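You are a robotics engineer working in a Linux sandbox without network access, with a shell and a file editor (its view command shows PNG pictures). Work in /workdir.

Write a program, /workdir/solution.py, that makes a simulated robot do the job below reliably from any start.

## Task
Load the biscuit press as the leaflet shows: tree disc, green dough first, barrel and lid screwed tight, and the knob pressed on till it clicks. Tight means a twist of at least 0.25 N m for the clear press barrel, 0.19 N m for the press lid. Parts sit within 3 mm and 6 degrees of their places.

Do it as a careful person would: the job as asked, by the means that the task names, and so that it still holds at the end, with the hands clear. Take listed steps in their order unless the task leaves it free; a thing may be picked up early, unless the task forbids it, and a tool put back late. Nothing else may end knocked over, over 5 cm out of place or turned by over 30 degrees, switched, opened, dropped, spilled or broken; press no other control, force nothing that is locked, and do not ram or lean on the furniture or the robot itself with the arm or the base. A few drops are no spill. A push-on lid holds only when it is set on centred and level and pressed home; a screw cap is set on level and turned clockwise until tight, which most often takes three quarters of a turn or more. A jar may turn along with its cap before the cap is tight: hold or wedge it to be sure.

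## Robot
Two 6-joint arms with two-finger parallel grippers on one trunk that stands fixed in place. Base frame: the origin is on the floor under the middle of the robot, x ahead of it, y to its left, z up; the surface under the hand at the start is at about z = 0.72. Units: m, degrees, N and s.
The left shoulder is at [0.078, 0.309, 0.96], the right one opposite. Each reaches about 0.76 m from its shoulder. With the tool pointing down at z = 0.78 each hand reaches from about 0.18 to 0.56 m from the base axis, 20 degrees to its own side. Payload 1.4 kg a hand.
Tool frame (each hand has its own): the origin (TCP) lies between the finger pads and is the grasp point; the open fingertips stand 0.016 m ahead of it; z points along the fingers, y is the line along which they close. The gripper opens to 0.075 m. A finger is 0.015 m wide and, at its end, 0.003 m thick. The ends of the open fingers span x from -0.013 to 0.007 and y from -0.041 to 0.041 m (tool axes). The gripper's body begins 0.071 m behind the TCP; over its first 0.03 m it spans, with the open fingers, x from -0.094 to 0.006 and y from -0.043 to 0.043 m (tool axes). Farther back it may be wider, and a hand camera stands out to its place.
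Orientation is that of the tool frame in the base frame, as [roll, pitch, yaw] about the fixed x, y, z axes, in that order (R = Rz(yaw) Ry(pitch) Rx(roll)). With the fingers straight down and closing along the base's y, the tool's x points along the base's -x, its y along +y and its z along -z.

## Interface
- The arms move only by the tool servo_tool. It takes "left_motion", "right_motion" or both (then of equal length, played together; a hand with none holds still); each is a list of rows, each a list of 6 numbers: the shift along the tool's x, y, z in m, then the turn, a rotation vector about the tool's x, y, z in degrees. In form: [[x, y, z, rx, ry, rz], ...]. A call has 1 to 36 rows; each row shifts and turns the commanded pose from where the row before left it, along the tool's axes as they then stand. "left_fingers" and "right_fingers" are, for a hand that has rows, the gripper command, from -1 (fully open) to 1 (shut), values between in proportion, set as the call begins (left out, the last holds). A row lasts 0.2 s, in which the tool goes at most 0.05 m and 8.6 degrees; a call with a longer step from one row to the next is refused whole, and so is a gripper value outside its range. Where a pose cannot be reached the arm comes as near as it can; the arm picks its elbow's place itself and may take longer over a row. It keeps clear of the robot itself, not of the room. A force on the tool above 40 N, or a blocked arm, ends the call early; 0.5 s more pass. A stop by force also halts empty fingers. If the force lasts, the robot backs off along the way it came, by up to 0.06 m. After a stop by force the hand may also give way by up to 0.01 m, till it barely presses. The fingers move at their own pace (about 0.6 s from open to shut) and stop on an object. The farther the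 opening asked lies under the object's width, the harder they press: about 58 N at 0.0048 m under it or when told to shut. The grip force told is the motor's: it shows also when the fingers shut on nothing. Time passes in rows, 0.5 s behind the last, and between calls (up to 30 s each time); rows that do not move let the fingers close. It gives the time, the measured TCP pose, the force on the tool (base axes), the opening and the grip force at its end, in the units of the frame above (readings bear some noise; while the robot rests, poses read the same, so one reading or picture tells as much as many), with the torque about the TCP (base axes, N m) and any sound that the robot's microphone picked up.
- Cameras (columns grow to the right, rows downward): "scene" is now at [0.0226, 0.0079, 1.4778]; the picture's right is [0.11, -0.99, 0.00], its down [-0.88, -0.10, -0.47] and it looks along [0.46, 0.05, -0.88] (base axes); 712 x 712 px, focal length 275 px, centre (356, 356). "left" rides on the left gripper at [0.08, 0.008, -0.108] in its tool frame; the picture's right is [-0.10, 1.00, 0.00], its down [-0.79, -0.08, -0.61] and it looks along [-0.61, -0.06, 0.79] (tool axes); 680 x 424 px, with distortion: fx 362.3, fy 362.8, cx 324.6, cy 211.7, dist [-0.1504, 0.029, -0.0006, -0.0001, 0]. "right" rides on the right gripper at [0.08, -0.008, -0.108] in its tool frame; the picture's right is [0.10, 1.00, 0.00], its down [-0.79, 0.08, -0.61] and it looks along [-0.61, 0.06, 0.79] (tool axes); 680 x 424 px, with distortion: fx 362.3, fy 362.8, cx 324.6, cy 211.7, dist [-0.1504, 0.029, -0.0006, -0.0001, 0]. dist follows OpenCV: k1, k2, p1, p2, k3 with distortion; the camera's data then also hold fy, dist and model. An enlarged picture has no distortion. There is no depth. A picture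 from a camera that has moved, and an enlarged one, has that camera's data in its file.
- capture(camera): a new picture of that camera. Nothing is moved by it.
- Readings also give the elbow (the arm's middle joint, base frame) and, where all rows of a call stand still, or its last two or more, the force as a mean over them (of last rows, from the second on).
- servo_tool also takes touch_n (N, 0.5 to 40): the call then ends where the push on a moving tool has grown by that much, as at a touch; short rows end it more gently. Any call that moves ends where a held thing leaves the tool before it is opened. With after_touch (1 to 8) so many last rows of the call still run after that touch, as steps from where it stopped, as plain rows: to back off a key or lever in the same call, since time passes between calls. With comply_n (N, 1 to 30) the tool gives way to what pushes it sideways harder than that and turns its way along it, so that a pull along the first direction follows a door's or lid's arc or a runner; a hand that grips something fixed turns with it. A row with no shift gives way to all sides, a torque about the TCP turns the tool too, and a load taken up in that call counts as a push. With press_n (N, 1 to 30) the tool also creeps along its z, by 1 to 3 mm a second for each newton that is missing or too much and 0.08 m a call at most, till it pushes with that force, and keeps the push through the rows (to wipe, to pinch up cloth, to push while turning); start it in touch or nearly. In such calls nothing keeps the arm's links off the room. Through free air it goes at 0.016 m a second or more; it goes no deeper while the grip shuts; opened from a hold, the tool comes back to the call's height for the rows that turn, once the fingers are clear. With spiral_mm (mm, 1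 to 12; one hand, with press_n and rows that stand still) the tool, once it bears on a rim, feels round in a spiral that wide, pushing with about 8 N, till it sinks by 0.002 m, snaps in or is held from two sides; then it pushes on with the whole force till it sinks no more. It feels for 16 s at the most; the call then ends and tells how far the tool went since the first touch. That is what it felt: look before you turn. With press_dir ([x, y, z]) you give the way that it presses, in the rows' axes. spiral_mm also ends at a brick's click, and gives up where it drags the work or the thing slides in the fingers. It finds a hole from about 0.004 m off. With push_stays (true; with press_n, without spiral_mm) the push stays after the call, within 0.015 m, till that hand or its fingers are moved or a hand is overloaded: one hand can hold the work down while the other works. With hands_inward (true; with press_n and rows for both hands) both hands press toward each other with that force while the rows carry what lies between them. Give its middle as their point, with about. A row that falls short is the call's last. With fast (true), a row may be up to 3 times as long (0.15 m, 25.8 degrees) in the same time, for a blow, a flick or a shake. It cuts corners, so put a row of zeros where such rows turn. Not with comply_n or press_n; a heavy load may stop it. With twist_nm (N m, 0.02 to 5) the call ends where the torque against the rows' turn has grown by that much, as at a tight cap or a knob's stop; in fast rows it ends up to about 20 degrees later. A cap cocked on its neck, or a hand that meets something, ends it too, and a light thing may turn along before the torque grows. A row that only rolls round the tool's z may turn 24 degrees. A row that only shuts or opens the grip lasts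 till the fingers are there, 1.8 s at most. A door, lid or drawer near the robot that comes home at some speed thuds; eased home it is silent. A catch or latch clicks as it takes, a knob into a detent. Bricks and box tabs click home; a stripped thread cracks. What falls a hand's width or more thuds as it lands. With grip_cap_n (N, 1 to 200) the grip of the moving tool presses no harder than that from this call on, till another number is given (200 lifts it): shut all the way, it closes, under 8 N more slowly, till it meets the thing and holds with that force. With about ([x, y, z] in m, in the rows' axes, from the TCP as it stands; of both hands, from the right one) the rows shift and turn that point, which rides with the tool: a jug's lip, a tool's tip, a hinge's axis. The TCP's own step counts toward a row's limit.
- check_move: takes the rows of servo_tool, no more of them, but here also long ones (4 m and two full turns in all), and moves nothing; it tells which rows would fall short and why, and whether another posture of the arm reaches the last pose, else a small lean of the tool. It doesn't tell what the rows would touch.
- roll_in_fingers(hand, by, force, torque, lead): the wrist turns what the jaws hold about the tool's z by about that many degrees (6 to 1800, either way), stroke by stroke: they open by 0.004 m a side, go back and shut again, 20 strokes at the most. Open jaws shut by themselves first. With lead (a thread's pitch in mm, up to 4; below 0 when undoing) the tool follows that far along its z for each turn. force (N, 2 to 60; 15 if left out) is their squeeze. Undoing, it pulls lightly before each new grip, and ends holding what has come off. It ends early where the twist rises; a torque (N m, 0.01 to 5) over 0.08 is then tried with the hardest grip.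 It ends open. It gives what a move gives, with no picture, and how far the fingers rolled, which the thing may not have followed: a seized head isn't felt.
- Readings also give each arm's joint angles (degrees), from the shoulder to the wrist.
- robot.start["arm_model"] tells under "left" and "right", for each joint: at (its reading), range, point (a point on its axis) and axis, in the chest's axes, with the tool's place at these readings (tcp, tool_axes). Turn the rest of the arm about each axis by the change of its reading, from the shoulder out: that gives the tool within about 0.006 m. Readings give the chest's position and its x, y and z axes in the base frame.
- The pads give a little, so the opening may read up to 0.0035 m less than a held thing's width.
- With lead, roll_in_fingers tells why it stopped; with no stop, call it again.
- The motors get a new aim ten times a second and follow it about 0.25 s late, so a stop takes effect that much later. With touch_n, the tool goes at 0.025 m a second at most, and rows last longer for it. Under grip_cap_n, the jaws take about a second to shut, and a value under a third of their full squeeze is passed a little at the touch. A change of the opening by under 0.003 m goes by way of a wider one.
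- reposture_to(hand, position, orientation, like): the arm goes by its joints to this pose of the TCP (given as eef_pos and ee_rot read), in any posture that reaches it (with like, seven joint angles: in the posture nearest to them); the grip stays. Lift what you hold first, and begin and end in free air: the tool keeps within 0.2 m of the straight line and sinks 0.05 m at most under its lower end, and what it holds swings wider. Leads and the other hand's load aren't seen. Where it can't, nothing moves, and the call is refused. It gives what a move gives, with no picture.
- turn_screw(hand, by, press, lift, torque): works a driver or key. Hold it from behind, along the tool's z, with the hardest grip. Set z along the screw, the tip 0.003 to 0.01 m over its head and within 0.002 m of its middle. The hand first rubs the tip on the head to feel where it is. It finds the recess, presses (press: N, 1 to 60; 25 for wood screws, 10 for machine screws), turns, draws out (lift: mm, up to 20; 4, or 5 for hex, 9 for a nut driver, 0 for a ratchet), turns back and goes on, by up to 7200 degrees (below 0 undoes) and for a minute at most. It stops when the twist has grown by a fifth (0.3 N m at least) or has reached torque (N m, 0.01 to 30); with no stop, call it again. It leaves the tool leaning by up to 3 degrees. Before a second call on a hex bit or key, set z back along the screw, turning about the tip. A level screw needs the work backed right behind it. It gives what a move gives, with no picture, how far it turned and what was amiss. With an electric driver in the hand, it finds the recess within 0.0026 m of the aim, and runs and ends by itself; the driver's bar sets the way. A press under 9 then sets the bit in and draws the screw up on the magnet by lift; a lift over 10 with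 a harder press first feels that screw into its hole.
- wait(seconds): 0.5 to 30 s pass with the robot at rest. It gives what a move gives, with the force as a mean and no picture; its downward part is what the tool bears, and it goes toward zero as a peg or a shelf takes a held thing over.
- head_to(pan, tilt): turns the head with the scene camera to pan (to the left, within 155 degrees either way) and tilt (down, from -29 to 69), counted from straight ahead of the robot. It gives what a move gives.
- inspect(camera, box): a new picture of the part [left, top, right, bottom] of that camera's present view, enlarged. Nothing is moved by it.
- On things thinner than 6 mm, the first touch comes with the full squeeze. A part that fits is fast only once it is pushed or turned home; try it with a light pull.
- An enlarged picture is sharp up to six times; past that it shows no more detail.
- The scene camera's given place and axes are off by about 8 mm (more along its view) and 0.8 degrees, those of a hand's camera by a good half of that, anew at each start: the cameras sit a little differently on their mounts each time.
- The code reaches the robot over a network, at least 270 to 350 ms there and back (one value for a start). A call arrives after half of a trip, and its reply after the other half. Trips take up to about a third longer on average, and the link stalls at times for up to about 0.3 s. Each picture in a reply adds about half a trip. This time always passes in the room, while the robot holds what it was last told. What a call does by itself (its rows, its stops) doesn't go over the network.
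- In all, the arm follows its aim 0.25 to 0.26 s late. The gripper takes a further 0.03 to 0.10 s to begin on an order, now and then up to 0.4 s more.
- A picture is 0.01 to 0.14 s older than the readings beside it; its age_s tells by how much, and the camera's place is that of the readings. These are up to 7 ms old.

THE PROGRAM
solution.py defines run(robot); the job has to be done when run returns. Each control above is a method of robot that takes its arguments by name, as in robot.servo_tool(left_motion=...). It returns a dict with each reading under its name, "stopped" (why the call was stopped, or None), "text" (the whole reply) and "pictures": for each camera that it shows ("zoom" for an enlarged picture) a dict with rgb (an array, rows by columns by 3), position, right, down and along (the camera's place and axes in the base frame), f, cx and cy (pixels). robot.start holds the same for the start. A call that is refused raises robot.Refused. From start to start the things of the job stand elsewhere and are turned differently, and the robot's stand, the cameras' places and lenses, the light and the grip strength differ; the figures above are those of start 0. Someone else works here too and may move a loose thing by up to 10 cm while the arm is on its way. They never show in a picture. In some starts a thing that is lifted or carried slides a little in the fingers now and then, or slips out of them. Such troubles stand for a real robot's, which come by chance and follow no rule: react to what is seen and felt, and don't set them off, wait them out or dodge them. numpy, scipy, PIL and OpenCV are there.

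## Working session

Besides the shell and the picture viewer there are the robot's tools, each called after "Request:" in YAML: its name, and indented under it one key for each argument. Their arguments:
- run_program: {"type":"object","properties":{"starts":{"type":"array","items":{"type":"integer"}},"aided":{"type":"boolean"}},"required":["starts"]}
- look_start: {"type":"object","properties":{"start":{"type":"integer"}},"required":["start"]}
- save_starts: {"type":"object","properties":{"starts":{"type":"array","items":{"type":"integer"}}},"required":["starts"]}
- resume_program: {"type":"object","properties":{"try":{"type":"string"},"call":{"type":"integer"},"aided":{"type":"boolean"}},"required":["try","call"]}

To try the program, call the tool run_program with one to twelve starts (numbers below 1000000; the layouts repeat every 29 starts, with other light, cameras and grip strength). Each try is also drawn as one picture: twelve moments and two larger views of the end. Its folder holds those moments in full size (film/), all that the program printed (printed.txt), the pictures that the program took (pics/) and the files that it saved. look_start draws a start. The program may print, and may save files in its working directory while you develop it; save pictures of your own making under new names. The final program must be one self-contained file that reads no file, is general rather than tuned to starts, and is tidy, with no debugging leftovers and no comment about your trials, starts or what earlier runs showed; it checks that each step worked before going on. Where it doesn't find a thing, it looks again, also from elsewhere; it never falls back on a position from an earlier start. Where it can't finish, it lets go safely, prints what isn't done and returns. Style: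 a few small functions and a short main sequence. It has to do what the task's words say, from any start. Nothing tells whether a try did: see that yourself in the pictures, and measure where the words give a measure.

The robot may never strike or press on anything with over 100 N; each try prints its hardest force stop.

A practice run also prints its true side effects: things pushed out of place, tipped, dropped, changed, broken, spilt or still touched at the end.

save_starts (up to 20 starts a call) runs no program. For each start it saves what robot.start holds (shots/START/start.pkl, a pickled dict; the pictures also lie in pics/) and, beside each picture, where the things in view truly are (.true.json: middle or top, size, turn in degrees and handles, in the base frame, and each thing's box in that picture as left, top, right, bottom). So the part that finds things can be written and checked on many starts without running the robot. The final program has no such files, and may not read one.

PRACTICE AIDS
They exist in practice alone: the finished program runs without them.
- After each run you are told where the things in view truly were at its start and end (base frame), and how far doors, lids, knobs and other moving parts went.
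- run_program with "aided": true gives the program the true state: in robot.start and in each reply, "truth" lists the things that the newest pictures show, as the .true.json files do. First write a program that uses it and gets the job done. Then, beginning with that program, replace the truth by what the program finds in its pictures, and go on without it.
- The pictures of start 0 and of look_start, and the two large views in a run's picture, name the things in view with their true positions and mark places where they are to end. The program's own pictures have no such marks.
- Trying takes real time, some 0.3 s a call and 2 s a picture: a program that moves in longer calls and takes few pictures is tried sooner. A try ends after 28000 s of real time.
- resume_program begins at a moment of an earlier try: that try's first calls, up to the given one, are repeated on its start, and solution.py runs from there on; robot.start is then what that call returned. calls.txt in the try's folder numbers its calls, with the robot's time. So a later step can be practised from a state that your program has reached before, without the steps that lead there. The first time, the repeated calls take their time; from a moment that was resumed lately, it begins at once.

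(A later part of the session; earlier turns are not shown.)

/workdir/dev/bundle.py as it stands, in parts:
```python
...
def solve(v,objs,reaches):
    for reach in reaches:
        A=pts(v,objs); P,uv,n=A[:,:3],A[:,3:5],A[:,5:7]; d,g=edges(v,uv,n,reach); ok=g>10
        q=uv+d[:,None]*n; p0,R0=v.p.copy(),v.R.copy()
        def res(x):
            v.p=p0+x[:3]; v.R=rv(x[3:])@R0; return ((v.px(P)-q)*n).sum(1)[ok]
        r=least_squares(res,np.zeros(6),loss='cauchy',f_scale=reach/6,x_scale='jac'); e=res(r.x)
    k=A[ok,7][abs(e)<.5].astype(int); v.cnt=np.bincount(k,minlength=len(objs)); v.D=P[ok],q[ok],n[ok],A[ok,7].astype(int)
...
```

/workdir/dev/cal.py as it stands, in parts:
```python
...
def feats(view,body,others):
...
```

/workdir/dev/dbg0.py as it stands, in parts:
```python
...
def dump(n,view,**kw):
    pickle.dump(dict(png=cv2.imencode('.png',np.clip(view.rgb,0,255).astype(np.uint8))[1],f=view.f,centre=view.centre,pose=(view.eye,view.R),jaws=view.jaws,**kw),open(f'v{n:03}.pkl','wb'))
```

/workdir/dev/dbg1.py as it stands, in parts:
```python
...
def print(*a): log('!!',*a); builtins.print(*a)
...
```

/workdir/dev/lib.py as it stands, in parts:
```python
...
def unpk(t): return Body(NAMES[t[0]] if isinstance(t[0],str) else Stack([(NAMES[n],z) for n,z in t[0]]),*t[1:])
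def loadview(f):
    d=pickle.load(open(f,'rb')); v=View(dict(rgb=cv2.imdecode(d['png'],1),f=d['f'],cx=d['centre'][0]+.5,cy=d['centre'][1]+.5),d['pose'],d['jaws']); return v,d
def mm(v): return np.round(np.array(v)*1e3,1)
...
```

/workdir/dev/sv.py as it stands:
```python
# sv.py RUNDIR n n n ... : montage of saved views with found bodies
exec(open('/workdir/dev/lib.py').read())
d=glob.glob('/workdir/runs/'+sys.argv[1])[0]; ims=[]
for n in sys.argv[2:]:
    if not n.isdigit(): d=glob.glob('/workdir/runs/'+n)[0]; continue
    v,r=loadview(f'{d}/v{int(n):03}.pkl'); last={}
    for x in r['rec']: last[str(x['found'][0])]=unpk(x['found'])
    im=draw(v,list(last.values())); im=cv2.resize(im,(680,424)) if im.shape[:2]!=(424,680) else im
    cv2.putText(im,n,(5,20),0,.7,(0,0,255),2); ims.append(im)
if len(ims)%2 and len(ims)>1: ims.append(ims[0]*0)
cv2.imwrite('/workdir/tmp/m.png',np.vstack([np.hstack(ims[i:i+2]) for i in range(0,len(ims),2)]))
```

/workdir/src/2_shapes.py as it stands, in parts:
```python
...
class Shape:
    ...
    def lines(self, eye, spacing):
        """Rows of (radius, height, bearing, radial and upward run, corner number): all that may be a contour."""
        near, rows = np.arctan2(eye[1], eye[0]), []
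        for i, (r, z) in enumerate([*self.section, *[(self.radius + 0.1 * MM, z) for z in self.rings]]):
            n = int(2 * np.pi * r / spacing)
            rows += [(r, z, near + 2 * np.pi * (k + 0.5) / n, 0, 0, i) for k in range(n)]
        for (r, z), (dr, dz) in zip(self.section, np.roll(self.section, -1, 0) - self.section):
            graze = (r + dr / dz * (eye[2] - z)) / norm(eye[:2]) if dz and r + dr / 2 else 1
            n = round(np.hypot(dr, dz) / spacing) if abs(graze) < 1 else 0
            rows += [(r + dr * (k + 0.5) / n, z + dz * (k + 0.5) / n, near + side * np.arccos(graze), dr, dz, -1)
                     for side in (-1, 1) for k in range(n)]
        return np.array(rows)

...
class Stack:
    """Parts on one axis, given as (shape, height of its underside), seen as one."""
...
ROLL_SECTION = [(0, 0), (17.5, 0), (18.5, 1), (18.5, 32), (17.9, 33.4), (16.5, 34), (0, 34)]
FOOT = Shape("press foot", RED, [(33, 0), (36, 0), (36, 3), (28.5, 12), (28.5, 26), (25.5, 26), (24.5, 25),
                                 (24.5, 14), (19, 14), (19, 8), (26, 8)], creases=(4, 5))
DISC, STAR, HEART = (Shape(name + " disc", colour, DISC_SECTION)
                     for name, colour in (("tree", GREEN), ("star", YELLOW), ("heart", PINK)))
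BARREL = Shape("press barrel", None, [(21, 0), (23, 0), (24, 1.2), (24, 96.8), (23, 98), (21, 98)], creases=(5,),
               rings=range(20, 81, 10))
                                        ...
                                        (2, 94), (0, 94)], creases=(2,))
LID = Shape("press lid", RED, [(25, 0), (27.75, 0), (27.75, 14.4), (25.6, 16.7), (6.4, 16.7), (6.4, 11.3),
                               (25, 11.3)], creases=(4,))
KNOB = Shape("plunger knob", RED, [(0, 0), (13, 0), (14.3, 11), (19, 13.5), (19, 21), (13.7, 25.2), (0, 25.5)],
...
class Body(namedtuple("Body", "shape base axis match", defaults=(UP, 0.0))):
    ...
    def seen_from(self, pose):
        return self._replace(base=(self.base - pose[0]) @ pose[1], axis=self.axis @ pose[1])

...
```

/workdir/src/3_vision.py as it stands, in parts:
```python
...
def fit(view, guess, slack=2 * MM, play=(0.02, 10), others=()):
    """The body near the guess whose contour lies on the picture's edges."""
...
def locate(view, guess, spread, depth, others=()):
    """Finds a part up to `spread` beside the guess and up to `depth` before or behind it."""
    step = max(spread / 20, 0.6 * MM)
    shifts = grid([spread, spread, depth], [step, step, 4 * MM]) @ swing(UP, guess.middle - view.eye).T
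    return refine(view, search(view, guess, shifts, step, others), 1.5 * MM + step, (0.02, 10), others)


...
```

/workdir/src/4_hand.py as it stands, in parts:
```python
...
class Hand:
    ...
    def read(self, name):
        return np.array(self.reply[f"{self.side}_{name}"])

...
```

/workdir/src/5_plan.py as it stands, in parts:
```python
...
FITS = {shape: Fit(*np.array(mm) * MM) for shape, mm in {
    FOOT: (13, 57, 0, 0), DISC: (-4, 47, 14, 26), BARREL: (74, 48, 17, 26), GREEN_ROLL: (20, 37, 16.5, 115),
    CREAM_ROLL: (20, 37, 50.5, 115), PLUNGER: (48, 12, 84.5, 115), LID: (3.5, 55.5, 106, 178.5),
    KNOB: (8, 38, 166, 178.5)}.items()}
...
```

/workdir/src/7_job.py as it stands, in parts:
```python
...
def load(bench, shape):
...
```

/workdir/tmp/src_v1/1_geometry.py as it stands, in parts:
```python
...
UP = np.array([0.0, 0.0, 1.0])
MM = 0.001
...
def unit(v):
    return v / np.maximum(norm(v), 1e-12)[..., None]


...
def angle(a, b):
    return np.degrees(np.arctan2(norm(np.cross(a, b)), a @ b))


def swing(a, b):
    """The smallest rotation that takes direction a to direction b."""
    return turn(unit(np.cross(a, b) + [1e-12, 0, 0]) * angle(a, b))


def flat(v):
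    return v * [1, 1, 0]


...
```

```bash
cd /workdir; python3 dev/cal.py 029_start14 23 28 58 89 119 155 243 263 032_start0 327 330 357 386 420 433 460 181 299
```

```text
23 el41 press [319.1  17.5 717.9] a[0.2 0. ] m0.75 barrel4f:-0.06(33) barrel5:+0.23(66) barrel5f:+0.06(38) barrelside2:-0.04(91) ring1f:+0.04(18) ring2f:+0.01(53) ring3f:-0.02(70) ring4:-0.05(25) ring4f:-0.02(70) ring5:+0.00(72) ring5f:+0.00(74) ring6:-0.01(74) ring6f:-0.00(61)
28 el39 press [319.4  18.1 717.8] a[0.3 0.1] m0.79 barrel4f:-0.08(18) barrel5:+0.05(66) barrel5f:+0.07(15) barrelside2:-0.06(104) ring1f:+0.02(44) ring2f:-0.00(68) ring3:-0.03(19) ring3f:-0.01(73) ring4:-0.01(50) ring4f:-0.05(71) ring5:+0.00(72) ring5f:-0.02(72) ring6:-0.01(70) ring6f:-0.01(72)
58 el39 press [338.2  15.  706.2] a[-0.3 -0. ] m0.60 barrel4f:+0.04(28) barrel5:+0.35(47) barrel5f:-0.14(38) barrelside2:-0.07(109) ring2f:-0.04(55) ring3:-0.05(28) ring3f:+0.00(70) ring4:+0.01(76) ring4f:-0.01(66) ring5:-0.00(76) ring5f:-0.03(67) ring6:-0.01(76) ring6f:-0.00(57)
89 el59 press [335.   13.8 717.5] a[-0.1 -0.2] m0.58 barrel3f:-0.07(18) barrel5:+0.12(63) barrelside2:-0.11(20) foot2:+0.07(18) foot2f:+0.14(42) foot4:-0.14(43) foot4f:+0.18(40) foot5:+0.87(44) foot5f:-0.13(32) foot6:+0.03(33) foot8:+0.42(24) ring0:+0.02(76) ring0f:+0.35(21) ring1:+0.01(71) ring1f:-0.38(20) ring2:+0.00(68) ring2f:+0.12(20) ring3:+0.01(75) ring3f:-0.24(20) ring4:+0.02(76) ring4f:+0.23(22) ring5:+0.01(76) ring6:+0.02(76) ring6f:-0.13(18)
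119 el62 press [335.   13.9 718. ] a[ 0.  -0.3] m0.50 barrel3:-0.17(13) barrel3f:+0.11(61) barrel5:-0.25(66) barrel5f:+0.61(50) foot2:+0.08(18) foot2f:+0.08(50) foot4:-0.01(38) foot4f:+0.02(38) foot5:+1.06(38) foot5f:-0.25(30) foot6:-0.07(26) foot8:+0.18(22) ring0:+0.05(52) ring0f:+0.17(20) ring1:+0.05(75) ring1f:-0.05(20) ring2:+0.04(68) ring2f:-0.15(16) ring3:+0.01(70) ring3f:-0.25(13) ring4:-0.00(74) ring4f:+0.01(13) ring5:-0.02(76) ring5f:-0.12(46) ring6:-0.03(76) ring6f:+0.40(48)
155 el61 press [315.6  18.  719.2] a[0.3 0.1] m0.74 foot1:-0.02(76) foot2:+0.01(38) foot2f:+0.01(44) foot4:+0.01(90) foot4f:-0.02(25) foot5:+0.74(80) foot5f:-0.19(21) foot6:-0.01(60) foot8:+0.38(50) ring0:+0.04(74) ring1:-0.00(76) ring2:+0.02(71) ring3:-0.01(62) ring4:-0.01(60) ring5:-0.01(48)
243 el63 press [310.4  29.  719.7] a[0.2 0.1] m0.72 foot1:-0.02(74) foot2:+0.02(39) foot2f:-0.01(37) foot4:+0.08(90) foot4f:+0.04(16) foot5:+0.72(80) foot6:-0.04(60) foot8:+0.25(50) ring0:+0.04(75) ring1:+0.01(71) ring2:+0.01(64) ring3:-0.02(53) ring4:-0.02(47) ring5:+0.00(27)
263 el58 press [328.2  22.4 718.4] a[ 0.3 -0.4] m0.61 foot2f:-0.07(46) foot4:-0.06(29) foot4f:-0.01(39) foot5:+1.19(29) foot5f:-0.18(32) foot6:+0.03(18) lid1:+0.12(74) lid2:+0.29(15) lid2f:+0.05(73) lid4:-0.06(20) ring0:+0.10(42) ring0f:+0.91(22) ring1:+0.07(59) ring1f:+0.28(20) ring2:+0.04(69) ring3:-0.02(72) ring4:-0.06(70) ring5:-0.11(62) ring6:-0.70(27)
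327 el40 press [288.5 -14.4 718.5] a[ 0.1 -0.2] m0.74 barrel4f:-0.87(24) barrel5:+0.45(40) barrel5f:+0.14(29) barrelside2:+0.06(101) foot1:-0.10(102) foot2:+0.10(13) foot2f:+0.25(37) foot4:+0.01(85) foot4f:+0.47(67) foot5:+0.32(79) foot5f:-0.41(64) foot6:+0.06(70) footside3:+0.16(20) ring0:+0.16(63) ring0f:+0.01(57) ring1:+0.17(53) ring1f:+0.13(55) ring2:+0.10(54) ring2f:+0.17(61) ring3:+0.07(55) ring3f:+0.14(56) ring4:+0.03(58) ring4f:+0.08(48) ring5:-0.06(58) ring5f:-0.21(36) ring6:-0.14(52) ring6f:-0.08(37)
330 el56 press [286.7 -11.9 717.7] a[0.3 0.1] m0.64 barrel3:-0.70(13) barrel3f:+0.06(32) barrel5:+0.11(66) barrel5f:+0.28(24) barrelside2:-0.01(80) foot4f:+0.56(88) foot5f:+0.36(80) ring0:-0.41(15) ring0f:+0.03(64) ring1:-0.27(23) ring1f:+0.01(70) ring2:-0.07(36) ring2f:+0.01(74) ring3:-0.02(74) ring3f:-0.01(70) ring4:-0.00(74) ring4f:-0.01(75) ring5:+0.00(72) ring5f:-0.02(72) ring6:+0.01(75) ring6f:-0.02(50)
357 el48 press [283.5 -11.7 717.9] a[0.3 0.4] m0.73 barrel3f:+0.33(13) barrel4f:-0.07(34) barrel5:+0.35(52) barrel5f:+0.26(43) barrelside2:+0.01(167) foot1:-0.15(98) foot2:+0.09(17) foot2f:+0.26(37) foot4:+0.02(89) foot4f:+0.36(42) foot5:+0.54(80) foot5f:+0.36(33) foot6:+0.17(68) ring0:+0.10(74) ring0f:+0.10(25) ring1:+0.07(65) ring1f:-0.04(67) ring2:+0.03(75) ring2f:+0.07(67) ring3:+0.03(74) ring3f:+0.05(71) ring4:+0.00(71) ring4f:-0.01(66) ring5:-0.02(69) ring5f:-0.01(59) ring6:-0.07(66) ring6f:-0.04(55)
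386 el52 press [291.2  -8.7 717.3] a[ 0.1 -0.1] m0.63 barrel3f:+0.56(39) barrel4f:+0.96(40) barrel5:+0.26(66) barrel5f:+0.36(65) barrelside2:-0.05(140) foot1:-0.09(98) foot2:+0.45(17) foot2f:+0.27(39) foot4:-0.00(90) foot4f:+0.14(44) foot5:+0.44(80) foot5f:+0.33(34) foot6:-0.07(68) foot8:-0.78(28) ring0:+0.18(76) ring0f:+1.11(19) ring1:+0.15(69) ring1f:+1.41(16) ring2:+0.09(65) ring2f:+1.27(14) ring3:+0.04(75) ring3f:+1.31(13) ring4:+0.03(74) ring4f:+1.09(30) ring5:-0.02(73) ring5f:+0.13(56) ring6:-0.03(74) ring6f:+0.11(62)
420 el34 press [292.   -7.5 718.1] a[ 0.4 -0.4] m0.68 barrel4f:+0.60(21) barrel5:-0.07(53) barrel5f:+1.51(27) barrelside2:-0.16(162) foot1:-0.03(104) foot2f:+0.13(41) foot4:-0.04(90) foot4f:-0.03(46) foot5:+0.18(80) foot5f:+0.87(35) foot6:-0.04(70) footside3:-0.06(22) ring0:+0.28(72) ring0f:+0.86(17) ring1:+0.21(72) ring1f:+1.13(15) ring2:+0.13(75) ring2f:+1.12(18) ring3:+0.07(73) ring3f:+1.31(17) ring4:+0.01(76) ring5:-0.05(70) ring6:-0.11(63) ring6f:+0.63(31)
433 el51 press [295.4 -11.6 716.2] a[-0.6  0.1] m0.53 barrel3f:+0.72(40) barrel4f:+1.15(26) barrel5:-0.00(66) barrel5f:+0.11(50) barrelside2:+0.02(67) ring4f:+0.11(13) ring5:+0.19(22) ring5f:+0.09(17) ring6:-0.02(42) ring6f:-0.19(49)
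460 el39 press [295.   -9.7 718.4] a[-0.2 -0.1] m0.63 barrelside2:-0.01(170) foot2f:+0.47(18) foot4:+0.14(19) foot4f:+0.31(39) foot5:+0.00(18) foot5f:+0.25(27) ring0:-0.05(35) ring0f:-0.01(16) ring1:-0.00(65) ring1f:-0.06(18) ring2:+0.01(76) ring2f:-0.01(15) ring3:+0.00(76) ring4:+0.00(76) ring5:-0.01(76) ring5f:-0.08(14) ring6:-0.02(76)
181 el72 press [321.6  -0.5 720.8] a[0.1 0.8] m0.49 barrel0f:-0.14(37) barrel3:-0.22(18) barrel3f:+0.28(74) barrel5:+0.06(66) barrel5f:+0.43(65) foot1:+0.01(72) foot2:-0.17(39) foot2f:-0.31(65) foot4:+0.24(90) foot4f:-0.35(89) foot5:+0.79(80) foot5f:+0.78(73) foot6:-0.11(60) foot8:+0.05(49) ring0:+0.06(74) ring0f:+0.56(38) ring1:-0.09(64) ring1f:-0.12(44) ring2:+0.03(64) ring2f:-0.10(56) ring3:+0.03(67) ring3f:-0.08(55) ring4:+0.11(60) ring4f:-0.02(58) ring5:+0.19(61) ring5f:-0.00(61) ring6:+0.24(61) ring6f:-0.00(64)
299 el71 press [295.7  -9.7 720.7] a[0.7 0.1] m0.71 foot1:-0.01(72) foot2:+0.01(41) foot2f:-0.04(43) foot4:+0.02(90) foot4f:+0.07(75) foot5:+0.78(74) foot5f:-0.15(68) foot6:-0.00(60) foot8:-0.05(48)
```

```bash
cd /workdir; cat > dev/ls.py <<'E'
exec(open('/workdir/dev/lib.py').read())
for a in sys.argv[1:]:
  for d in glob.glob('/workdir/runs/'+a):
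    o=[]
    for f in sorted(glob.glob(d+'/v*.pkl')):
        r=pickle.load(open(f,'rb')); names=[]
        for x in r['rec']:
            n=x['found'][0]; n=n if isinstance(n,str) else 'S%d'%len(n)
            names.append(f"{n}{x['found'][3]*100:.0f}" if n[0]!='S' else f"{n}:{x['found'][3]*100:.0f}")
        o.append(f[-7:-4]+'='+('survey' if 'guess' not in r['rec'][0] else ','.join(names)))
    print(d,' '.join(o))
E
python3 dev/ls.py 029_start14 032_start0; ls runs | tr '\n' ' '
```

```text
/workdir/runs/029_start14 009=green69 013=green68 020=green74,foot83 023=green76,S3:75 028=green76,S3:78 031=green99,S3:79 034=S3:78,green0 040=cream78 044=cream74 055=cream74,foot75 058=cream78,S4:60 061=cream76,S4:65 064=cream87,S4:64 067=S4:62,cream0 075=plunger92 078=plunger96 086=plunger92,foot68 089=plunger93,S5:59 092=plunger90,S5:60 095=plunger86,S5:57 100=S5:60,plunger92 107=lid90 110=lid90 116=lid87,foot67 119=lid88,S6:50 124=lid93,S6:55 127=lid91,S6:57 135=lid89,S6:58 138=lid91,S6:62 141=lid90,S6:68 144=lid90,S6:70 147=S6:73,lid89 152=foot61 155=S6:75,lid84 181=S6:76,lid84 206=S6:74,lid82 230=S6:76,lid79 243=S6:72,lid83 250=knob97 254=knob99 260=knob93,foot70 263=knob96,S7:51 267=knob92,S7:51 270=knob93,S7:52 275=knob95,S7:52 278=knob95,S7:51 281=knob96,S7:49 291=S7:47,knob95
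/workdir/runs/032_start0 011=survey 014=foot84 017=foot18 022=survey 026=foot93 030=foot94 038=foot98 047=survey 050=tree86 053=tree100 061=tree98,foot91,S1:91 064=tree98,S1:95 068=tree100,S1:95 071=S1:93 099=survey 103=barrel70 106=barrel79 114=barrel74 145=survey 148=barrel71 151=barrel73 159=barrel72,foot63,S2:67 162=barrel77,S2:74 165=barrel78,S2:76 168=barrel77,S2:78 171=S2:77 176=survey 181=foot70,S3:50 184=S2:71 208=S2:69 234=S2:69 259=S2:70 284=S2:71 299=S2:71 304=survey 307=green78 312=survey 316=green74 319=green80 327=green71,foot79,S3:75 330=green78,S3:65 333=green77,S3:63 336=green90,S3:66 339=S3:73 344=survey 347=cream96 351=cream71 357=cream74,foot67,S4:74 360=cream77,S4:65 363=cream79,S4:68 366=cream79,S4:67 369=S4:68 374=survey 377=plunger79 380=plunger79 386=plunger86,foot71,S5:63 389=plunger87,S5:53 392=plunger86,S5:55 394=plunger82,S5:56 397=plunger85,S5:55 402=S5:56 407=survey 410=lid87 414=lid91 420=lid89,foot74,S6:69 423=lid94,S6:58 433=lid92,S6:54 436=lid91,S6:54 439=lid94,S6:50 442=lid91,S6:56 445=lid91,S6:56 448=lid87,S6:55 452=lid89,S6:55 455=lid89,S6:55 460=lid87,S6:63 463=lid85,S6:61 466=lid89,S6:61 467=lid89,S6:63 470=lid90,S6:63 473=lid89,S6:60 474=lid94,S6:59 477=lid88,S6:63 480=lid89,S6:61 484=lid95,S6:64 487=lid91,S6:65 490=lid95,S6:63 493=lid93,S6:63 496=lid89,S6:65 499=lid89,S6:65 502=lid92,S6:65 505=lid89,S6:66 508=lid90,S6:63 513=lid91,S6:63 516=lid90,S6:68 519=lid92,S6:64 522=lid93,S6:64 525=lid91,S6:66 528=S6:66 533=survey 538=foot54,S7:47 545=survey 550=foot19,S7:13 558=survey 563=foot18,S7:14 571=survey 576=foot19,S7:13 584=survey 590=foot18,S7:12 597=survey 602=foot18,S7:16 609=survey 615=foot17,S7:14 622=survey 627=foot17,S7:24 634=survey 639=foot21,S7:13 646=survey 651=foot17,S7:16
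002_start0 003_start0 004_start10 005_start13 005_start42 005_start71 006_start13 007_start13 007_start8 008_start0 008_start1 008_start12 008_start13 008_start14 008_start15 008_start16 008_start17 008_start4 008_start6 008_start7 008_start9 009_start11 010_start11 011_start8 012_start11 012_start8 013_start11 014_start11 015_start0 015_start11 016_start11 017_start11 018_start0 018_start11 019_start0 019_start11 019_start14 020_start14 021_start14 021_start9 022_start14 023_start14 024_start14 025_start11 025_start14 026_start11 027_start11 027_start14 028_start11 028_start14 029_start14 030_start31 030_start32 030_start34 030_start37 030_start39 030_start40 030_start44 030_start45 030_start47 031_start0 031_start15 031_start2 031_start4 032_start0 
```

```bash
cd /workdir; python3 dev/sv.py 032_start0 460 525 528 029_start14 147 243 263
```

```text
(no output)
```

View /workdir/tmp/m.png

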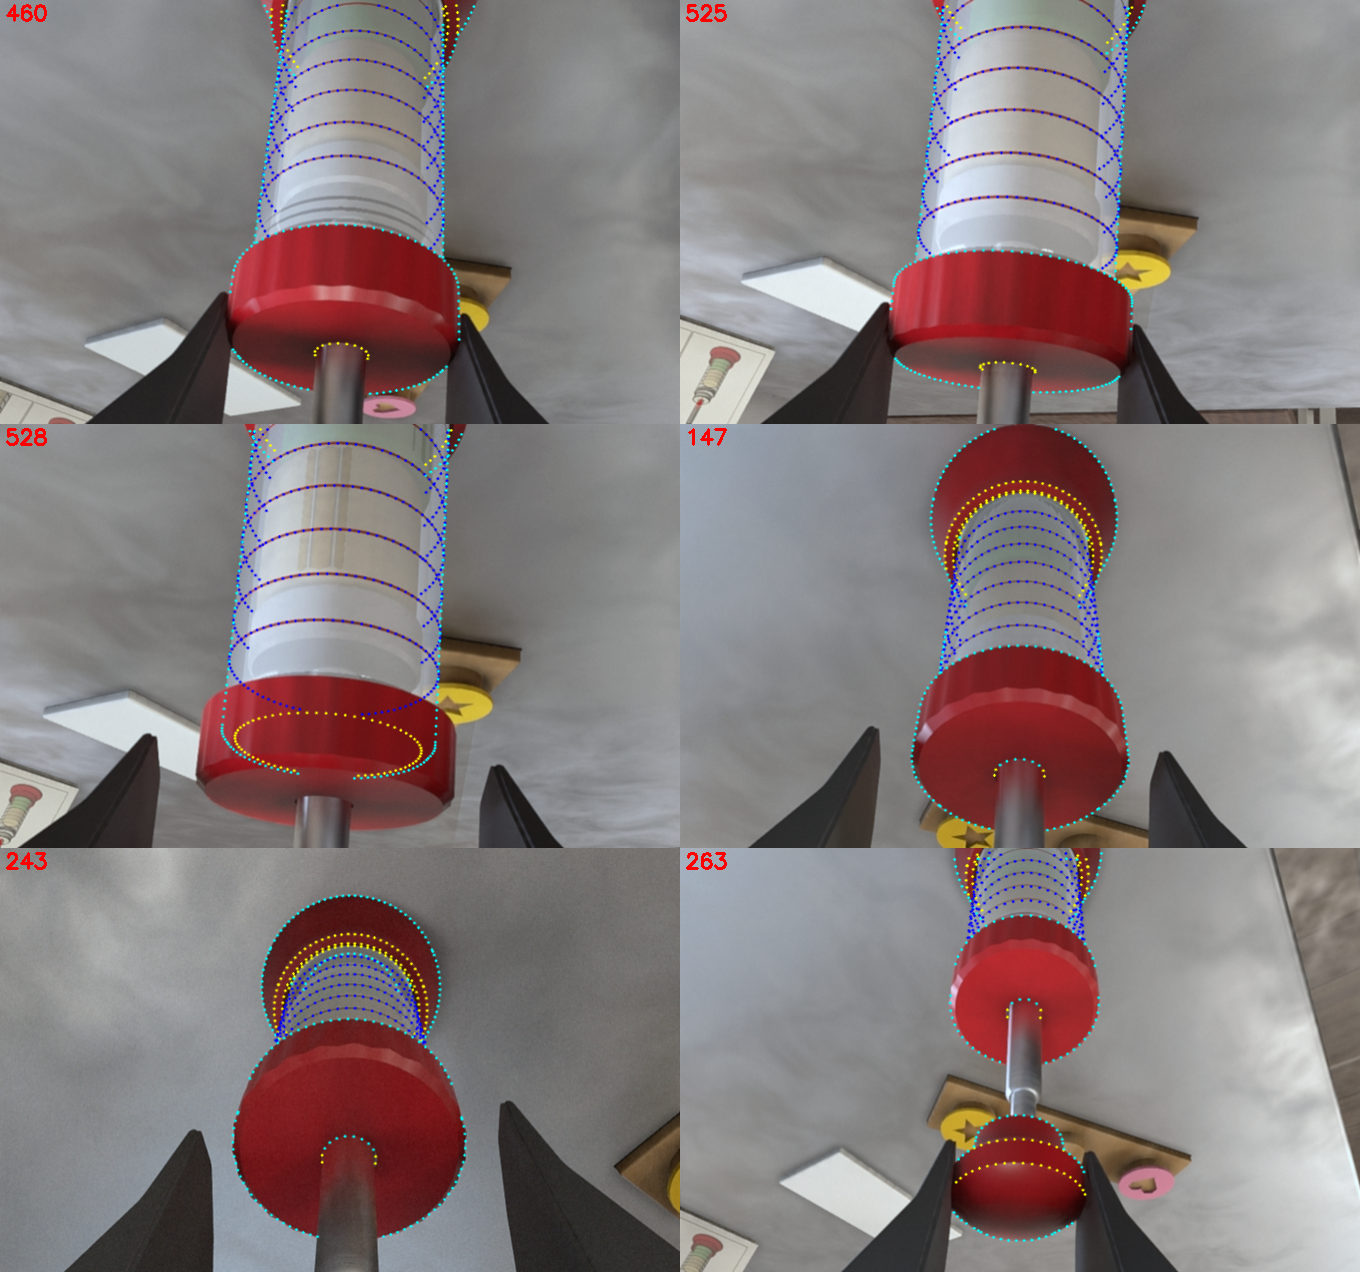

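```bash
cd /workdir; grep -o "|lid [^|]*" runs/029_start14/log.txt | awk '{print $2,$3,$4,$5,$6}' | uniq | tail -22 | tr '\n' ';'; echo; grep -o "|barrel [^|]*" runs/032_start0/log.txt | awk '{print $2,$3,$4,$5,$6}' | uniq | sed -n 5,30p | tr '\n' ';'
cat > dev/cal2.py <<'E'
__name__='x'
exec(open('/workdir/dev/cal.py').read())
V=[('032_start0',n,None) for n in (299,327,330,339,357,369,386,402,420)]+[('029_start14',n,None) for n in (67,89,100,119)]+[('029_start14',n,105.7) for n in (243,260,263,270,291)]
rows=[]
for d,n,lid in V:
    v,r=loadview(f'/workdir/runs/{d}/v{n:03}.pkl'); x=r['rec'][-1] if n==260 else [x for x in r['rec'] if not isinstance(x['found'][0],str)][-1]; b=unpk(x['found']); o=[unpk(t) for t in x['others'] if t[0]!='lid' or not lid]
    parts=[(s,FITS[s].seat) for s in list(FITS)[:6]]+[(LID,lid*MM)] if lid else [(s,FITS[s].seat) for s,z in b.shape.parts]
    b=fit(v,b._replace(shape=Stack(parts)),others=o); ids,off,clear,J,G=feats(v,b,o)
    ok=(clear>4)&~np.array([i.endswith('f') and (i.startswith('foot') and i not in('foot2f',) or i.startswith('ring') and len(parts)>3) or i.startswith(('foot5','foot8','lid4')) for i in ids])
    rows.append((np.array([re_.rstrip('f') for re_ in ids[ok]]),off[ok],J[ok],G[ok]))
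pickle.dump(rows,open('/workdir/tmp/rows.pkl','wb'))
E
python3 dev/cal2.py
cat > dev/cal3.py <<'E'
import pickle,numpy as np
np.set_printoptions(precision=2,suppress=True,linewidth=170)
rows=pickle.load(open('/workdir/tmp/rows.pkl','rb'))
key=lambda i:'ring' if i.startswith('ring') else i
names=sorted({key(i) for r in rows for i in r[0]}); N=len(names)*2+6*len(rows); A=[];y=[];I=[]
for k,(ids,off,J,G) in enumerate(rows):
    a=np.zeros((len(ids),N)); a[:,2*len(names)+6*k:][:,:6]=J
    for j,i in enumerate(ids): c=names.index(key(i)); a[j,2*c:2*c+2]=G[j]
    A.append(a);y.append(off);I+=[key(i) for i in ids]
A=np.vstack(A);y=np.concatenate(y);I=np.array(I); pr=np.r_[np.full(2*len(names),.3),np.full(6*len(rows),1e-4)]
pr[2*names.index('foot1')+1]=1e4
x=np.zeros(N)
for s in np.geomspace(.5,.12,12):
    w=1/(1+((y-A@x)/s)**2)**2; H=(A.T*w)@A+np.diag(pr); x=np.linalg.solve(H,(A.T*w)@y)
sd=np.sqrt(np.diag(np.linalg.inv(H)))*.15
for c,n in enumerate(names): print(n,(I==n).sum(),x[2*c:2*c+2],sd[2*c:2*c+2],np.median(abs(y-A@x)[I==n]).round(3),np.median(abs(y)[I==n]).round(3))
print(x[2*len(names):].reshape(-1,6))
E
python3 dev/cal3.py
```

```text
[313, 16, 836] y-176.0 t0;[313, 16, 836] y154.0 t0;[313, 16, 835] y124.0 t0;[313, 16, 835] y94.0 t0;[313, 16, 835] y64.0 t0;[312, 17, 835] y64.0 t0;[312, 17, 835] y63.0 t0;[313, 16, 835] y63.0 t0;[313, 16, 835] y64.0 t0;[313, 17, 835] y35.0 t0;[313, 16, 835] y5.0 t0;[313, 16, 834] y-25.0 t0;[313, 16, 834] y-55.0 t0;[313, 16, 834] y-85.0 t0;[313, 16, 834] y-114.0 t0;[311, 17, 834] y-115.0 t0;[311, 18, 834] y-115.0 t0;[311, 18, 833] y-115.0 t0;[312, 19, 833] y-141.0 t0;[309, 23, 833] y-170.0 t0;[307, 23, 834] y-174.0 t0;[307, 22, 834] y-174.0 t0;
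[402, 91, 769] y-52.0 t0;[240, -9, 865] y-64.0 t1;[241, -9, 825] y-64.0 t0;[322, -8, 813] y-64.0 t0;[322, -5, 800] y-65.0 t0;[323, -5, 791] y-65.0 t1;[323, -5, 790] y-65.0 t0;[324, -5, 791] y-65.0 t1;[324, -5, 790] y-65.0 t0;[323, -5, 790] y-94.0 t0;[323, -5, 790] y-123.0 t0;[323, -5, 790] y-153.0 t0;[323, -5, 790] y177.0 t0;[323, -4, 790] y147.0 t1;[323, -4, 789] y117.0 t1;[323, -4, 789] y116.0 t1;[323, -5, 789] y116.0 t0;[323, -5, 789] y87.0 t0;[323, -5, 788] y57.0 t0;[323, -4, 788] y27.0 t0;[323, -4, 788] y-3.0 t0;[322, -4, 788] y-33.0 t1;[322, -3, 788] y-63.0 t1;[322, -3, 788] y-64.0 t1;[322, -4, 788] y-64.0 t0;[323, -3, 788] y-64.0 t1;barrel2 37 [-0.06  0.01] [0.03 0.27] 0.04 0.037
barrel3 438 [-0.35  0.29] [0.03 0.07] 0.095 0.245
barrel4 329 [ 0.67 -0.79] [0.1  0.11] 0.601 0.505
barrel5 1236 [-0.52 -1.04] [0.02 0.04] 0.166 0.312
barrelside2 1318 [-0.19  0.  ] [0.01 0.27] 0.067 0.075
barrelside3 29 [0.01 0.01] [0.18 0.21] 0.043 0.649
foot1 689 [-0.19  0.  ] [0.02 0.  ] 0.037 0.068
foot2 952 [-0.09  0.05] [0.02 0.06] 0.039 0.133
foot4 1074 [-0.05 -0.21] [0.02 0.04] 0.075 0.08
foot6 782 [-0.02 -0.21] [0.02 0.05] 0.069 0.091
footside1 34 [-0.11 -0.  ] [0.03 0.27] 0.028 0.053
footside3 98 [-0.07  0.  ] [0.02 0.27] 0.073 0.106
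footside5 2 [ 0.08 -0.08] [0.21 0.21] 0.031 0.033
lid1 368 [ 0.25 -0.33] [0.03 0.06] 0.04 0.106
lid2 375 [ 0.29 -0.59] [0.03 0.07] 0.141 0.144
lid3 48 [ 0.05 -0.17] [0.17 0.16] 0.03 0.143
lid5 2 [0. 0.] [0.27 0.27] 0.457 0.443
lidside1 44 [0.42 0.  ] [0.04 0.27] 0.063 0.296
lidside2 8 [-0.03 -0.03] [0.19 0.21] 0.038 0.177
ring 9067 [-0.24 -0.99] [0.01 0.04] 0.037 0.079
[[-0.04 -0.22  0.49 -0.34  0.06  0.  ]
 [-0.66  1.68  2.28  0.05 -0.08  0.  ]
 [-0.41  0.63  2.1  -0.24 -0.19 -0.  ]
 [-0.41  0.69  1.95 -0.21 -0.14  0.  ]
 [-0.29  1.15  2.16 -0.07 -0.07  0.  ]
 [-0.41  0.68  2.05 -0.16 -0.12 -0.  ]
 [-0.4  -1.45  2.66  0.05 -0.07 -0.  ]
 [-0.06 -0.02  0.41 -0.19  0.07 -0.  ]
 [-0.31 -1.22  1.66 -0.35  0.05 -0.  ]
 [-0.34 -0.59  1.33  0.13 -0.02  0.  ]
 [-0.2  -0.29  1.19  0.04 -0.07  0.  ]
 [-0.31 -0.45  1.39 -0.   -0.   -0.  ]
 [-0.2  -0.26  1.17 -0.06  0.02 -0.  ]
 [ 0.11 -0.03  0.09  0.08  0.21  0.  ]
 [ 0.21  0.44 -0.01 -0.45  0.19 -0.  ]
 [ 0.15  0.18  0.04 -0.2   0.15 -0.  ]
 [ 0.15  0.17  0.01 -0.26  0.2   0.  ]
 [ 0.2   0.27 -0.09 -0.21  0.17 -0.  ]]
```

```bash
cd /workdir; python3 - <<'E'
import re
f='src/2_shapes.py'; s=open(f).read()
s=s.replace('''[(33, 0), (36, 0), (36, 3), (28.5, 12), (28.5, 26), (25.5, 26), (24.5, 25),
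                                 (24.5, 14), (19, 14), (19, 8), (26, 8)]''','''[(33, 0), (35.8, 0), (35.9, 3), (28.45, 12), (28.45, 25.8), (25.5, 25.8),
                                 (24.5, 24.8), (24.5, 14), (19, 14), (19, 8), (26, 8)]''')
s=s.replace('''[(21, 0), (23, 0), (24, 1.2), (24, 96.8), (23, 98), (21, 98)], creases=(5,)''','''[(20.5, 0), (23, 0), (23.8, 1), (23.8, 98), (20.5, 98)], creases=(4,)''')
s=s.replace('''[(25, 0), (27.75, 0), (27.75, 14.4), (25.6, 16.7), (6.4, 16.7), (6.4, 11.3),
                               (25, 11.3)]''','''[(25, 0), (28, 0), (28, 14.2), (25.7, 16.9), (6.4, 16.9), (6.4, 9.4), (25, 9.4)]''')
s=s.replace("self.radius + 0.1 * MM","self.radius + 0.07 * MM")
open(f,'w').write(s)
f='src/5_plan.py'; s=open(f).read()
s=s.replace("BARREL: (74, 48, 17, 26)","BARREL: (74, 48, 16, 26)").replace("106, 178.5","105.4, 178.5")
open(f,'w').write(s)
E
sed -i 's/105.7/105.4/' dev/cal2.py; python3 dev/cal2.py; python3 dev/cal3.py | head -20
cat > dev/cal4.py <<'E'
exec(open('/workdir/dev/lib.py').read())
# refit part and stack, print relative pose
for a in sys.argv[1:]:
    if not a.isdigit(): d=glob.glob('/workdir/runs/'+a)[0]; continue
    v,r=loadview(f'{d}/v{int(a):03}.pkl'); S=unpk([x for x in r['rec'] if not isinstance(x['found'][0],str)][-1]['found'])
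    P=[x for x in r['rec'] if isinstance(x['found'][0],str) and x['found'][0]!='foot']
    p=unpk(P[-1]['found']) if P else unpk(r['rec'][-1]['others'][0])
    old=p.seen_from((S.base,swing(UP,S.axis)))
    S=S._replace(shape=Stack([(s,FITS[s].seat) for s,z in S.shape.parts]))
    if not P: p=locate(v,p,.008,.004,[S])
    for _ in range(2): S=fit(v,S,others=[p]); p=fit(v,p,others=[S])
    b=p.seen_from((S.base,swing(UP,S.axis))); e=unit(flat(v.eye-S.base))
    print(a,p.shape.name,'old',mm(old.base),'new',mm(b.base),'toward cam %.1f'%(b.base@e*1e3),'tilt %.1f'%angle(b.axis,UP),'m %.2f %.2f'%(p.match,S.match))
E
python3 dev/cal4.py 029_start14 31 64 95 100 127 138 144 147 155 181 206 230 243 281 291 032_start0 168 171 184 208 234 259 284 299 336 366 397 402 436 460 463 467 474 484 490 496 502 508 513 516 522 525 528
```

```text
barrel2 47 [0.06 0.04] [0.03 0.27] 0.039 0.079
barrel3 729 [-0.36  0.49] [0.03 0.06] 0.129 0.167
barrel4 1211 [-0.05 -0.16] [0.02 0.05] 0.137 0.142
barrelside2 1336 [-0.01 -0.  ] [0.01 0.27] 0.061 0.068
foot1 643 [0.02 0.  ] [0.02 0.  ] 0.03 0.039
foot2 990 [ 0.02 -0.08] [0.02 0.06] 0.035 0.049
foot4 1050 [-0.01 -0.1 ] [0.02 0.04] 0.075 0.077
foot6 780 [-0.03 -0.1 ] [0.02 0.05] 0.066 0.068
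footside1 33 [ 0.04 -0.  ] [0.03 0.27] 0.017 0.067
footside3 98 [-0.02  0.  ] [0.02 0.27] 0.063 0.065
footside5 2 [ 0.02 -0.02] [0.21 0.21] 0.042 0.047
lid1 370 [-0.02 -0.16] [0.03 0.06] 0.036 0.035
lid2 335 [ 0.12 -0.38] [0.03 0.07] 0.139 0.153
lid3 85 [ 0.07 -0.26] [0.14 0.14] 0.027 0.043
lidside1 44 [0.17 0.  ] [0.04 0.27] 0.062 0.194
lidside2 18 [-0.06 -0.05] [0.18 0.21] 0.051 0.028
ring 8852 [-0.03 -0.11] [0.01 0.04] 0.033 0.034
[[-0.    0.03 -0.1   0.07 -0.02 -0.  ]
 [-0.05  0.11  0.18 -0.01 -0.02 -0.  ]
 [-0.09  0.13  0.29  0.01  0.    0.  ]
31 green dough roll old [ -2.1   2.3 104.4] new [ -1.6   1.4 102.9] toward cam 1.9 tilt 0.7 m 0.99 0.79
64 cream dough roll old [ -0.1   1.4 106.9] new [  0.3   2.3 105.4] toward cam -2.2 tilt 0.8 m 0.84 0.66
95 press plunger old [  0.1   1.  103.1] new [ -0.    0.7 103. ] toward cam -0.6 tilt 0.4 m 0.87 0.63
100 press plunger old [ 0.8  0.7 85.1] new [ 1.   1.1 83.9] toward cam -1.5 tilt 1.0 m 0.90 0.69
127 press lid old [ -0.    1.  157.1] new [  0.6   1.8 155.4] toward cam -1.8 tilt 0.1 m 0.90 0.61
138 press lid old [ -1.3  -0.1 141. ] new [ -0.6   0.8 139. ] toward cam -0.3 tilt 0.3 m 0.94 0.62
144 press lid old [ -0.5  -0.7 111.2] new [  0.1   0.3 109.4] toward cam -0.3 tilt 0.2 m 0.92 0.73
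147 press lid old [ -0.5  -0.7 111.3] new [  0.1   0.2 109.5] toward cam -0.2 tilt 0.4 m 0.88 0.73
155 press lid old [ -0.5  -0.4 111.1] new [  0.1   0.1 109.5] toward cam -0.1 tilt 0.4 m 0.83 0.73
181 press lid old [ -0.5  -0.4 109.6] new [  0.1   0.1 108. ] toward cam -0.1 tilt 0.5 m 0.84 0.73
206 press lid old [ -0.6  -0.4 108.2] new [  0.    0.1 106.5] toward cam -0.0 tilt 0.7 m 0.83 0.73
230 press lid old [ -0.5  -0.4 106.6] new [  0.1   0.1 105. ] toward cam -0.1 tilt 0.5 m 0.79 0.73
243 press lid old [ -0.7   0.3 106.8] new [  0.    0.1 105.3] toward cam -0.0 tilt 0.9 m 0.80 0.73
281 plunger knob old [ -0.3  -0.4 172. ] new [ -0.5  -0.6 175. ] toward cam 0.8 tilt 0.7 m 0.96 0.66
291 plunger knob old [  0.6   1.4 162.5] new [  0.3   0.9 165.6] toward cam -1.0 tilt 0.0 m 0.96 0.67
168 press barrel old [ 0.1 -0.2 20.1] new [ 0.1 -0.1 20.2] toward cam -0.1 tilt 0.1 m 0.81 0.79
171 press barrel old [-0.2  0.5 17. ] new [ 0.1 -0.1 20.2] toward cam -0.1 tilt 0.2 m 0.80 0.78
184 press barrel old [-1.1  1.8 18.6] new [ 0.   0.  20.2] toward cam -0.0 tilt 0.3 m 0.67 0.71
208 press barrel old [-2.1 -3.5 16.2] new [-0.   0.1 18.6] toward cam -0.1 tilt 0.2 m 0.67 0.71
234 press barrel old [-2.  -4.5 17.2] new [-0.   0.1 17.2] toward cam -0.1 tilt 0.2 m 0.64 0.71
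259 press barrel old [-2.5 -3.8 17.2] new [-0.1  0.1 15.7] toward cam -0.1 tilt 0.2 m 0.64 0.73
284 press barrel old [-7.9 -4.7 16.6] new [-0.   0.1 15.6] toward cam -0.1 tilt 0.2 m 0.64 0.70
299 press barrel old [-1.5 -0.6 17.1] new [ 0.1  0.1 15.5] toward cam -0.1 tilt 0.3 m 0.65 0.71
336 green dough roll old [ -1.9   1.5 106.5] new [ -1.3   0.5 104.4] toward cam 1.1 tilt 3.7 m 0.90 0.81
366 cream dough roll old [ -2.2   0.9 107.9] new [ -1.7  -0.1 105.8] toward cam 0.8 tilt 2.8 m 0.82 0.79
397 press plunger old [  0.5   0.5 102. ] new [  0.3   0.2 102.2] toward cam -0.3 tilt 0.3 m 0.85 0.62
402 press plunger old [ 0.5 -0.6 84.5] new [ 1.3  1.1 82.5] toward cam -1.6 tilt 0.4 m 0.79 0.63
436 press lid old [ -0.2   0.7 172.6] new [  1.4   3.6 169.3] toward cam -3.8 tilt 0.5 m 0.92 0.67
460 press lid old [ -0.   -0.2 118.7] new [  1.1   1.8 116.1] toward cam -2.0 tilt 0.3 m 0.91 0.68
463 press lid old [  1.7   1.7 118. ] new [  2.8   3.7 115.5] toward cam -4.5 tilt 0.3 m 0.91 0.67
467 press lid old [ -0.   -0.4 120.3] new [  1.    1.5 117.8] toward cam -1.8 tilt 0.7 m 0.88 0.67
474 press lid old [  0.5   0.4 121.3] new [  1.6   2.5 118.7] toward cam -3.0 tilt 1.5 m 0.94 0.67
484 press lid old [ -0.3  -1.1 118.8] new [  0.8   1.1 116.5] toward cam -1.4 tilt 0.4 m 0.96 0.67
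490 press lid old [  2.    0.6 120.9] new [  3.1   2.7 118.7] toward cam -3.8 tilt 0.3 m 0.96 0.66
496 press lid old [  3.8   3.6 117.7] new [  4.9   5.8 115.6] toward cam -7.4 tilt 1.1 m 0.92 0.66
502 press lid old [ -0.    0.4 118.2] new [  1.2   2.6 115.9] toward cam -2.9 tilt 0.4 m 0.97 0.66
508 press lid old [  2.9   4.  123.4] new [  4.    5.9 121.4] toward cam -7.1 tilt 0.7 m 0.93 0.68
513 press lid old [ -1.2  -0.8 119.1] new [  0.    1.4 116.9] toward cam -1.2 tilt 0.4 m 0.95 0.66
516 press lid old [  2.8   4.1 117.9] new [  4.    6.3 115.7] toward cam -7.4 tilt 1.4 m 0.92 0.67
522 press lid old [ -0.1  -0.4 120. ] new [  1.1   1.7 117.8] toward cam -2.0 tilt 0.5 m 0.95 0.65
525 press lid old [ -1.3  -2.4 111.8] new [ -0.1  -0.2 109.7] toward cam 0.2 tilt 0.0 m 0.94 0.70
528 press lid old [  0.7   0.9 106. ] new [ -0.3  -0.5 109.8] toward cam 0.6 tilt 0.2 m 0.95 0.70
```

```bash
cd /workdir; sed -n '/^#234/,/^#300/p' runs/032_start0/log.txt | grep -E "^#" | cut -c1-190 | grep -v "^#[0-9]* inspect" | head -60; cat runs/032_start0/printed.txt | head -20; grep -E "^#(2[0-4][0-9]) " runs/029_start14/log.txt | cut -c1-200 | sed -n '12,40p'
```

```text
set_out press foot: the press foot is not seen where it should be
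load green dough roll: the green dough roll is not where it was
tighten press lid: the press is not where it was
tighten press lid: the press is not seen where it should be
tighten press lid: the press is not seen where it should be
tighten press lid: the press is not seen where it should be
tighten press lid: the press is not seen where it should be
tighten press lid: the press is not seen where it should be
tighten press lid: the press is not seen where it should be
tighten press lid: the press is not seen where it should be
tighten press lid: the press is not seen where it should be
tighten press lid: the press is not seen where it should be
not done: tighten press lid, load plunger knob
#221 t549.0 l [306.1 19.6 839.1] F[0 -3 26] T[0.2, -0.1, 0.33] w54.8 g56 |foot [313, 16, 733] y95.0 t0 |green [314, 15, 754] y-8.0 t0 |cream [314, 18, 788] y140.0 t0 |plunger [313, 16, 852] y151.0 t0 
#223 t551.6 l [308.1 19.3 844.3] F[2 -1 0] T[-0.01, 0.06, 0.03] w54.8 g56 |foot [311, 18, 733] y94.0 t0 |tree [312, 18, 736] y-121.0 t0 |green [313, 16, 754] y-10.0 t0 |cream [312, 19, 788] y139.0 t0 
#224 t552.6 l [307.7 19.3 844.] F[0 0 0] T[-0.01, -0.02, 0.0] w54.8 g56 |green [313, 17, 754] y-10.0 t0 |barrel [311, 18, 786] y-73.0 t0 |lid [311, 18, 834] y-115.0 t0
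#225 t554.4 l [307.7 19.4 844.] F[0 -1 0] T[-0.01, -0.03, 0.02] w74.9 g0 {'left_fingers': -1.0} |tree [312, 18, 735] y-121.0 t0 |plunger [311, 18, 852] y150.0 t0
#227 t558.0 l [308.6 17.5 851.2] F[-3 3 0] T[-0.02, 0.0, -0.02] w74.9 g0 
#229 t561.7 l [313.4 17.1 849.1] F[2 -2 -1] T[0.02, 0.01, -0.02] w74.9 g0 
#231 t563.4 l [311.7 18.3 848.3] F[2 -2 -1] T[0.0, 0.02, -0.01] w74.9 g0 
#232 t565.2 l [310.1 18.1 848.3] F[0 1 0] T[-0.03, 0.0, 0.0] w54.8 g56 {'left_fingers': 1.0} 
#234 t567.6 l [308.6 20.8 842.5] F[1 0 26] T[0.09, 0.18, -0.08] w54.8 g56 |lid [311, 18, 833] y-115.0 t0
#236 t569.6 l [310.6 20. 844.] F[-2 0 27] T[-0.01, -0.14, 0.51] w54.8 g56 |foot [312, 19, 733] y74.0 t0 |tree [313, 20, 735] y-140.0 t0 |green [313, 18, 754] y-29.0 t0 |cream [313, 20, 788] y119.0 t0 
#238 t571.6 l [307.5 22.1 844.] F[-2 3 27] T[-0.13, -0.27, 0.64] w54.8 g56 |foot [309, 23, 733] y45.0 t0 |tree [310, 23, 735] y-169.0 t0 |green [309, 21, 754] y-57.0 t0 |cream [310, 23, 788] y91.0 t0 
#240 t573.9 l [304.9 22.1 847.6] F[-2 3 0] T[0.02, 0.03, 0.03] w54.8 g56 |foot [307, 23, 733] y42.0 t0 |tree [308, 22, 736] y-172.0 t0 |green [307, 21, 754] y-61.0 t0 |cream [308, 23, 788] y87.0 t0 |p
#241 t575.0 l [305.5 22.8 847.8] F[0 -1 0] T[0.06, 0.04, -0.01] w54.8 g56 |foot [307, 22, 733] y42.0 t0 |tree [308, 22, 736] y-173.0 t0 |plunger [307, 23, 852] y98.0 t0
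#242 t576.3 l [305.8 23.2 847.8] F[0 -1 0] T[-0.03, -0.01, 0.03] w74.9 g0 {'left_fingers': -1.0} |tree [308, 22, 735] y-173.0 t0 |plunger [307, 22, 852] y98.0 t0 |barrel [307, 22, 786] y-127.0 t0 |lid
#245 t582.9 l [307. 494.8 979.] F[2 1 0] T[0.04, 0.01, 0.04] w74.9 g0 
#248 t587.7 r [547.3 -174.8 795.] F[1 0 1] T[0.04, 0.04, 0.02] w68.0 g0 {'right_fingers': -0.8133333333333335} 
#249 t588.8 r [553.3 -177. 789.9] F[0 0 -1] T[0.02, 0.02, 0.0] w68.0 g0 
```

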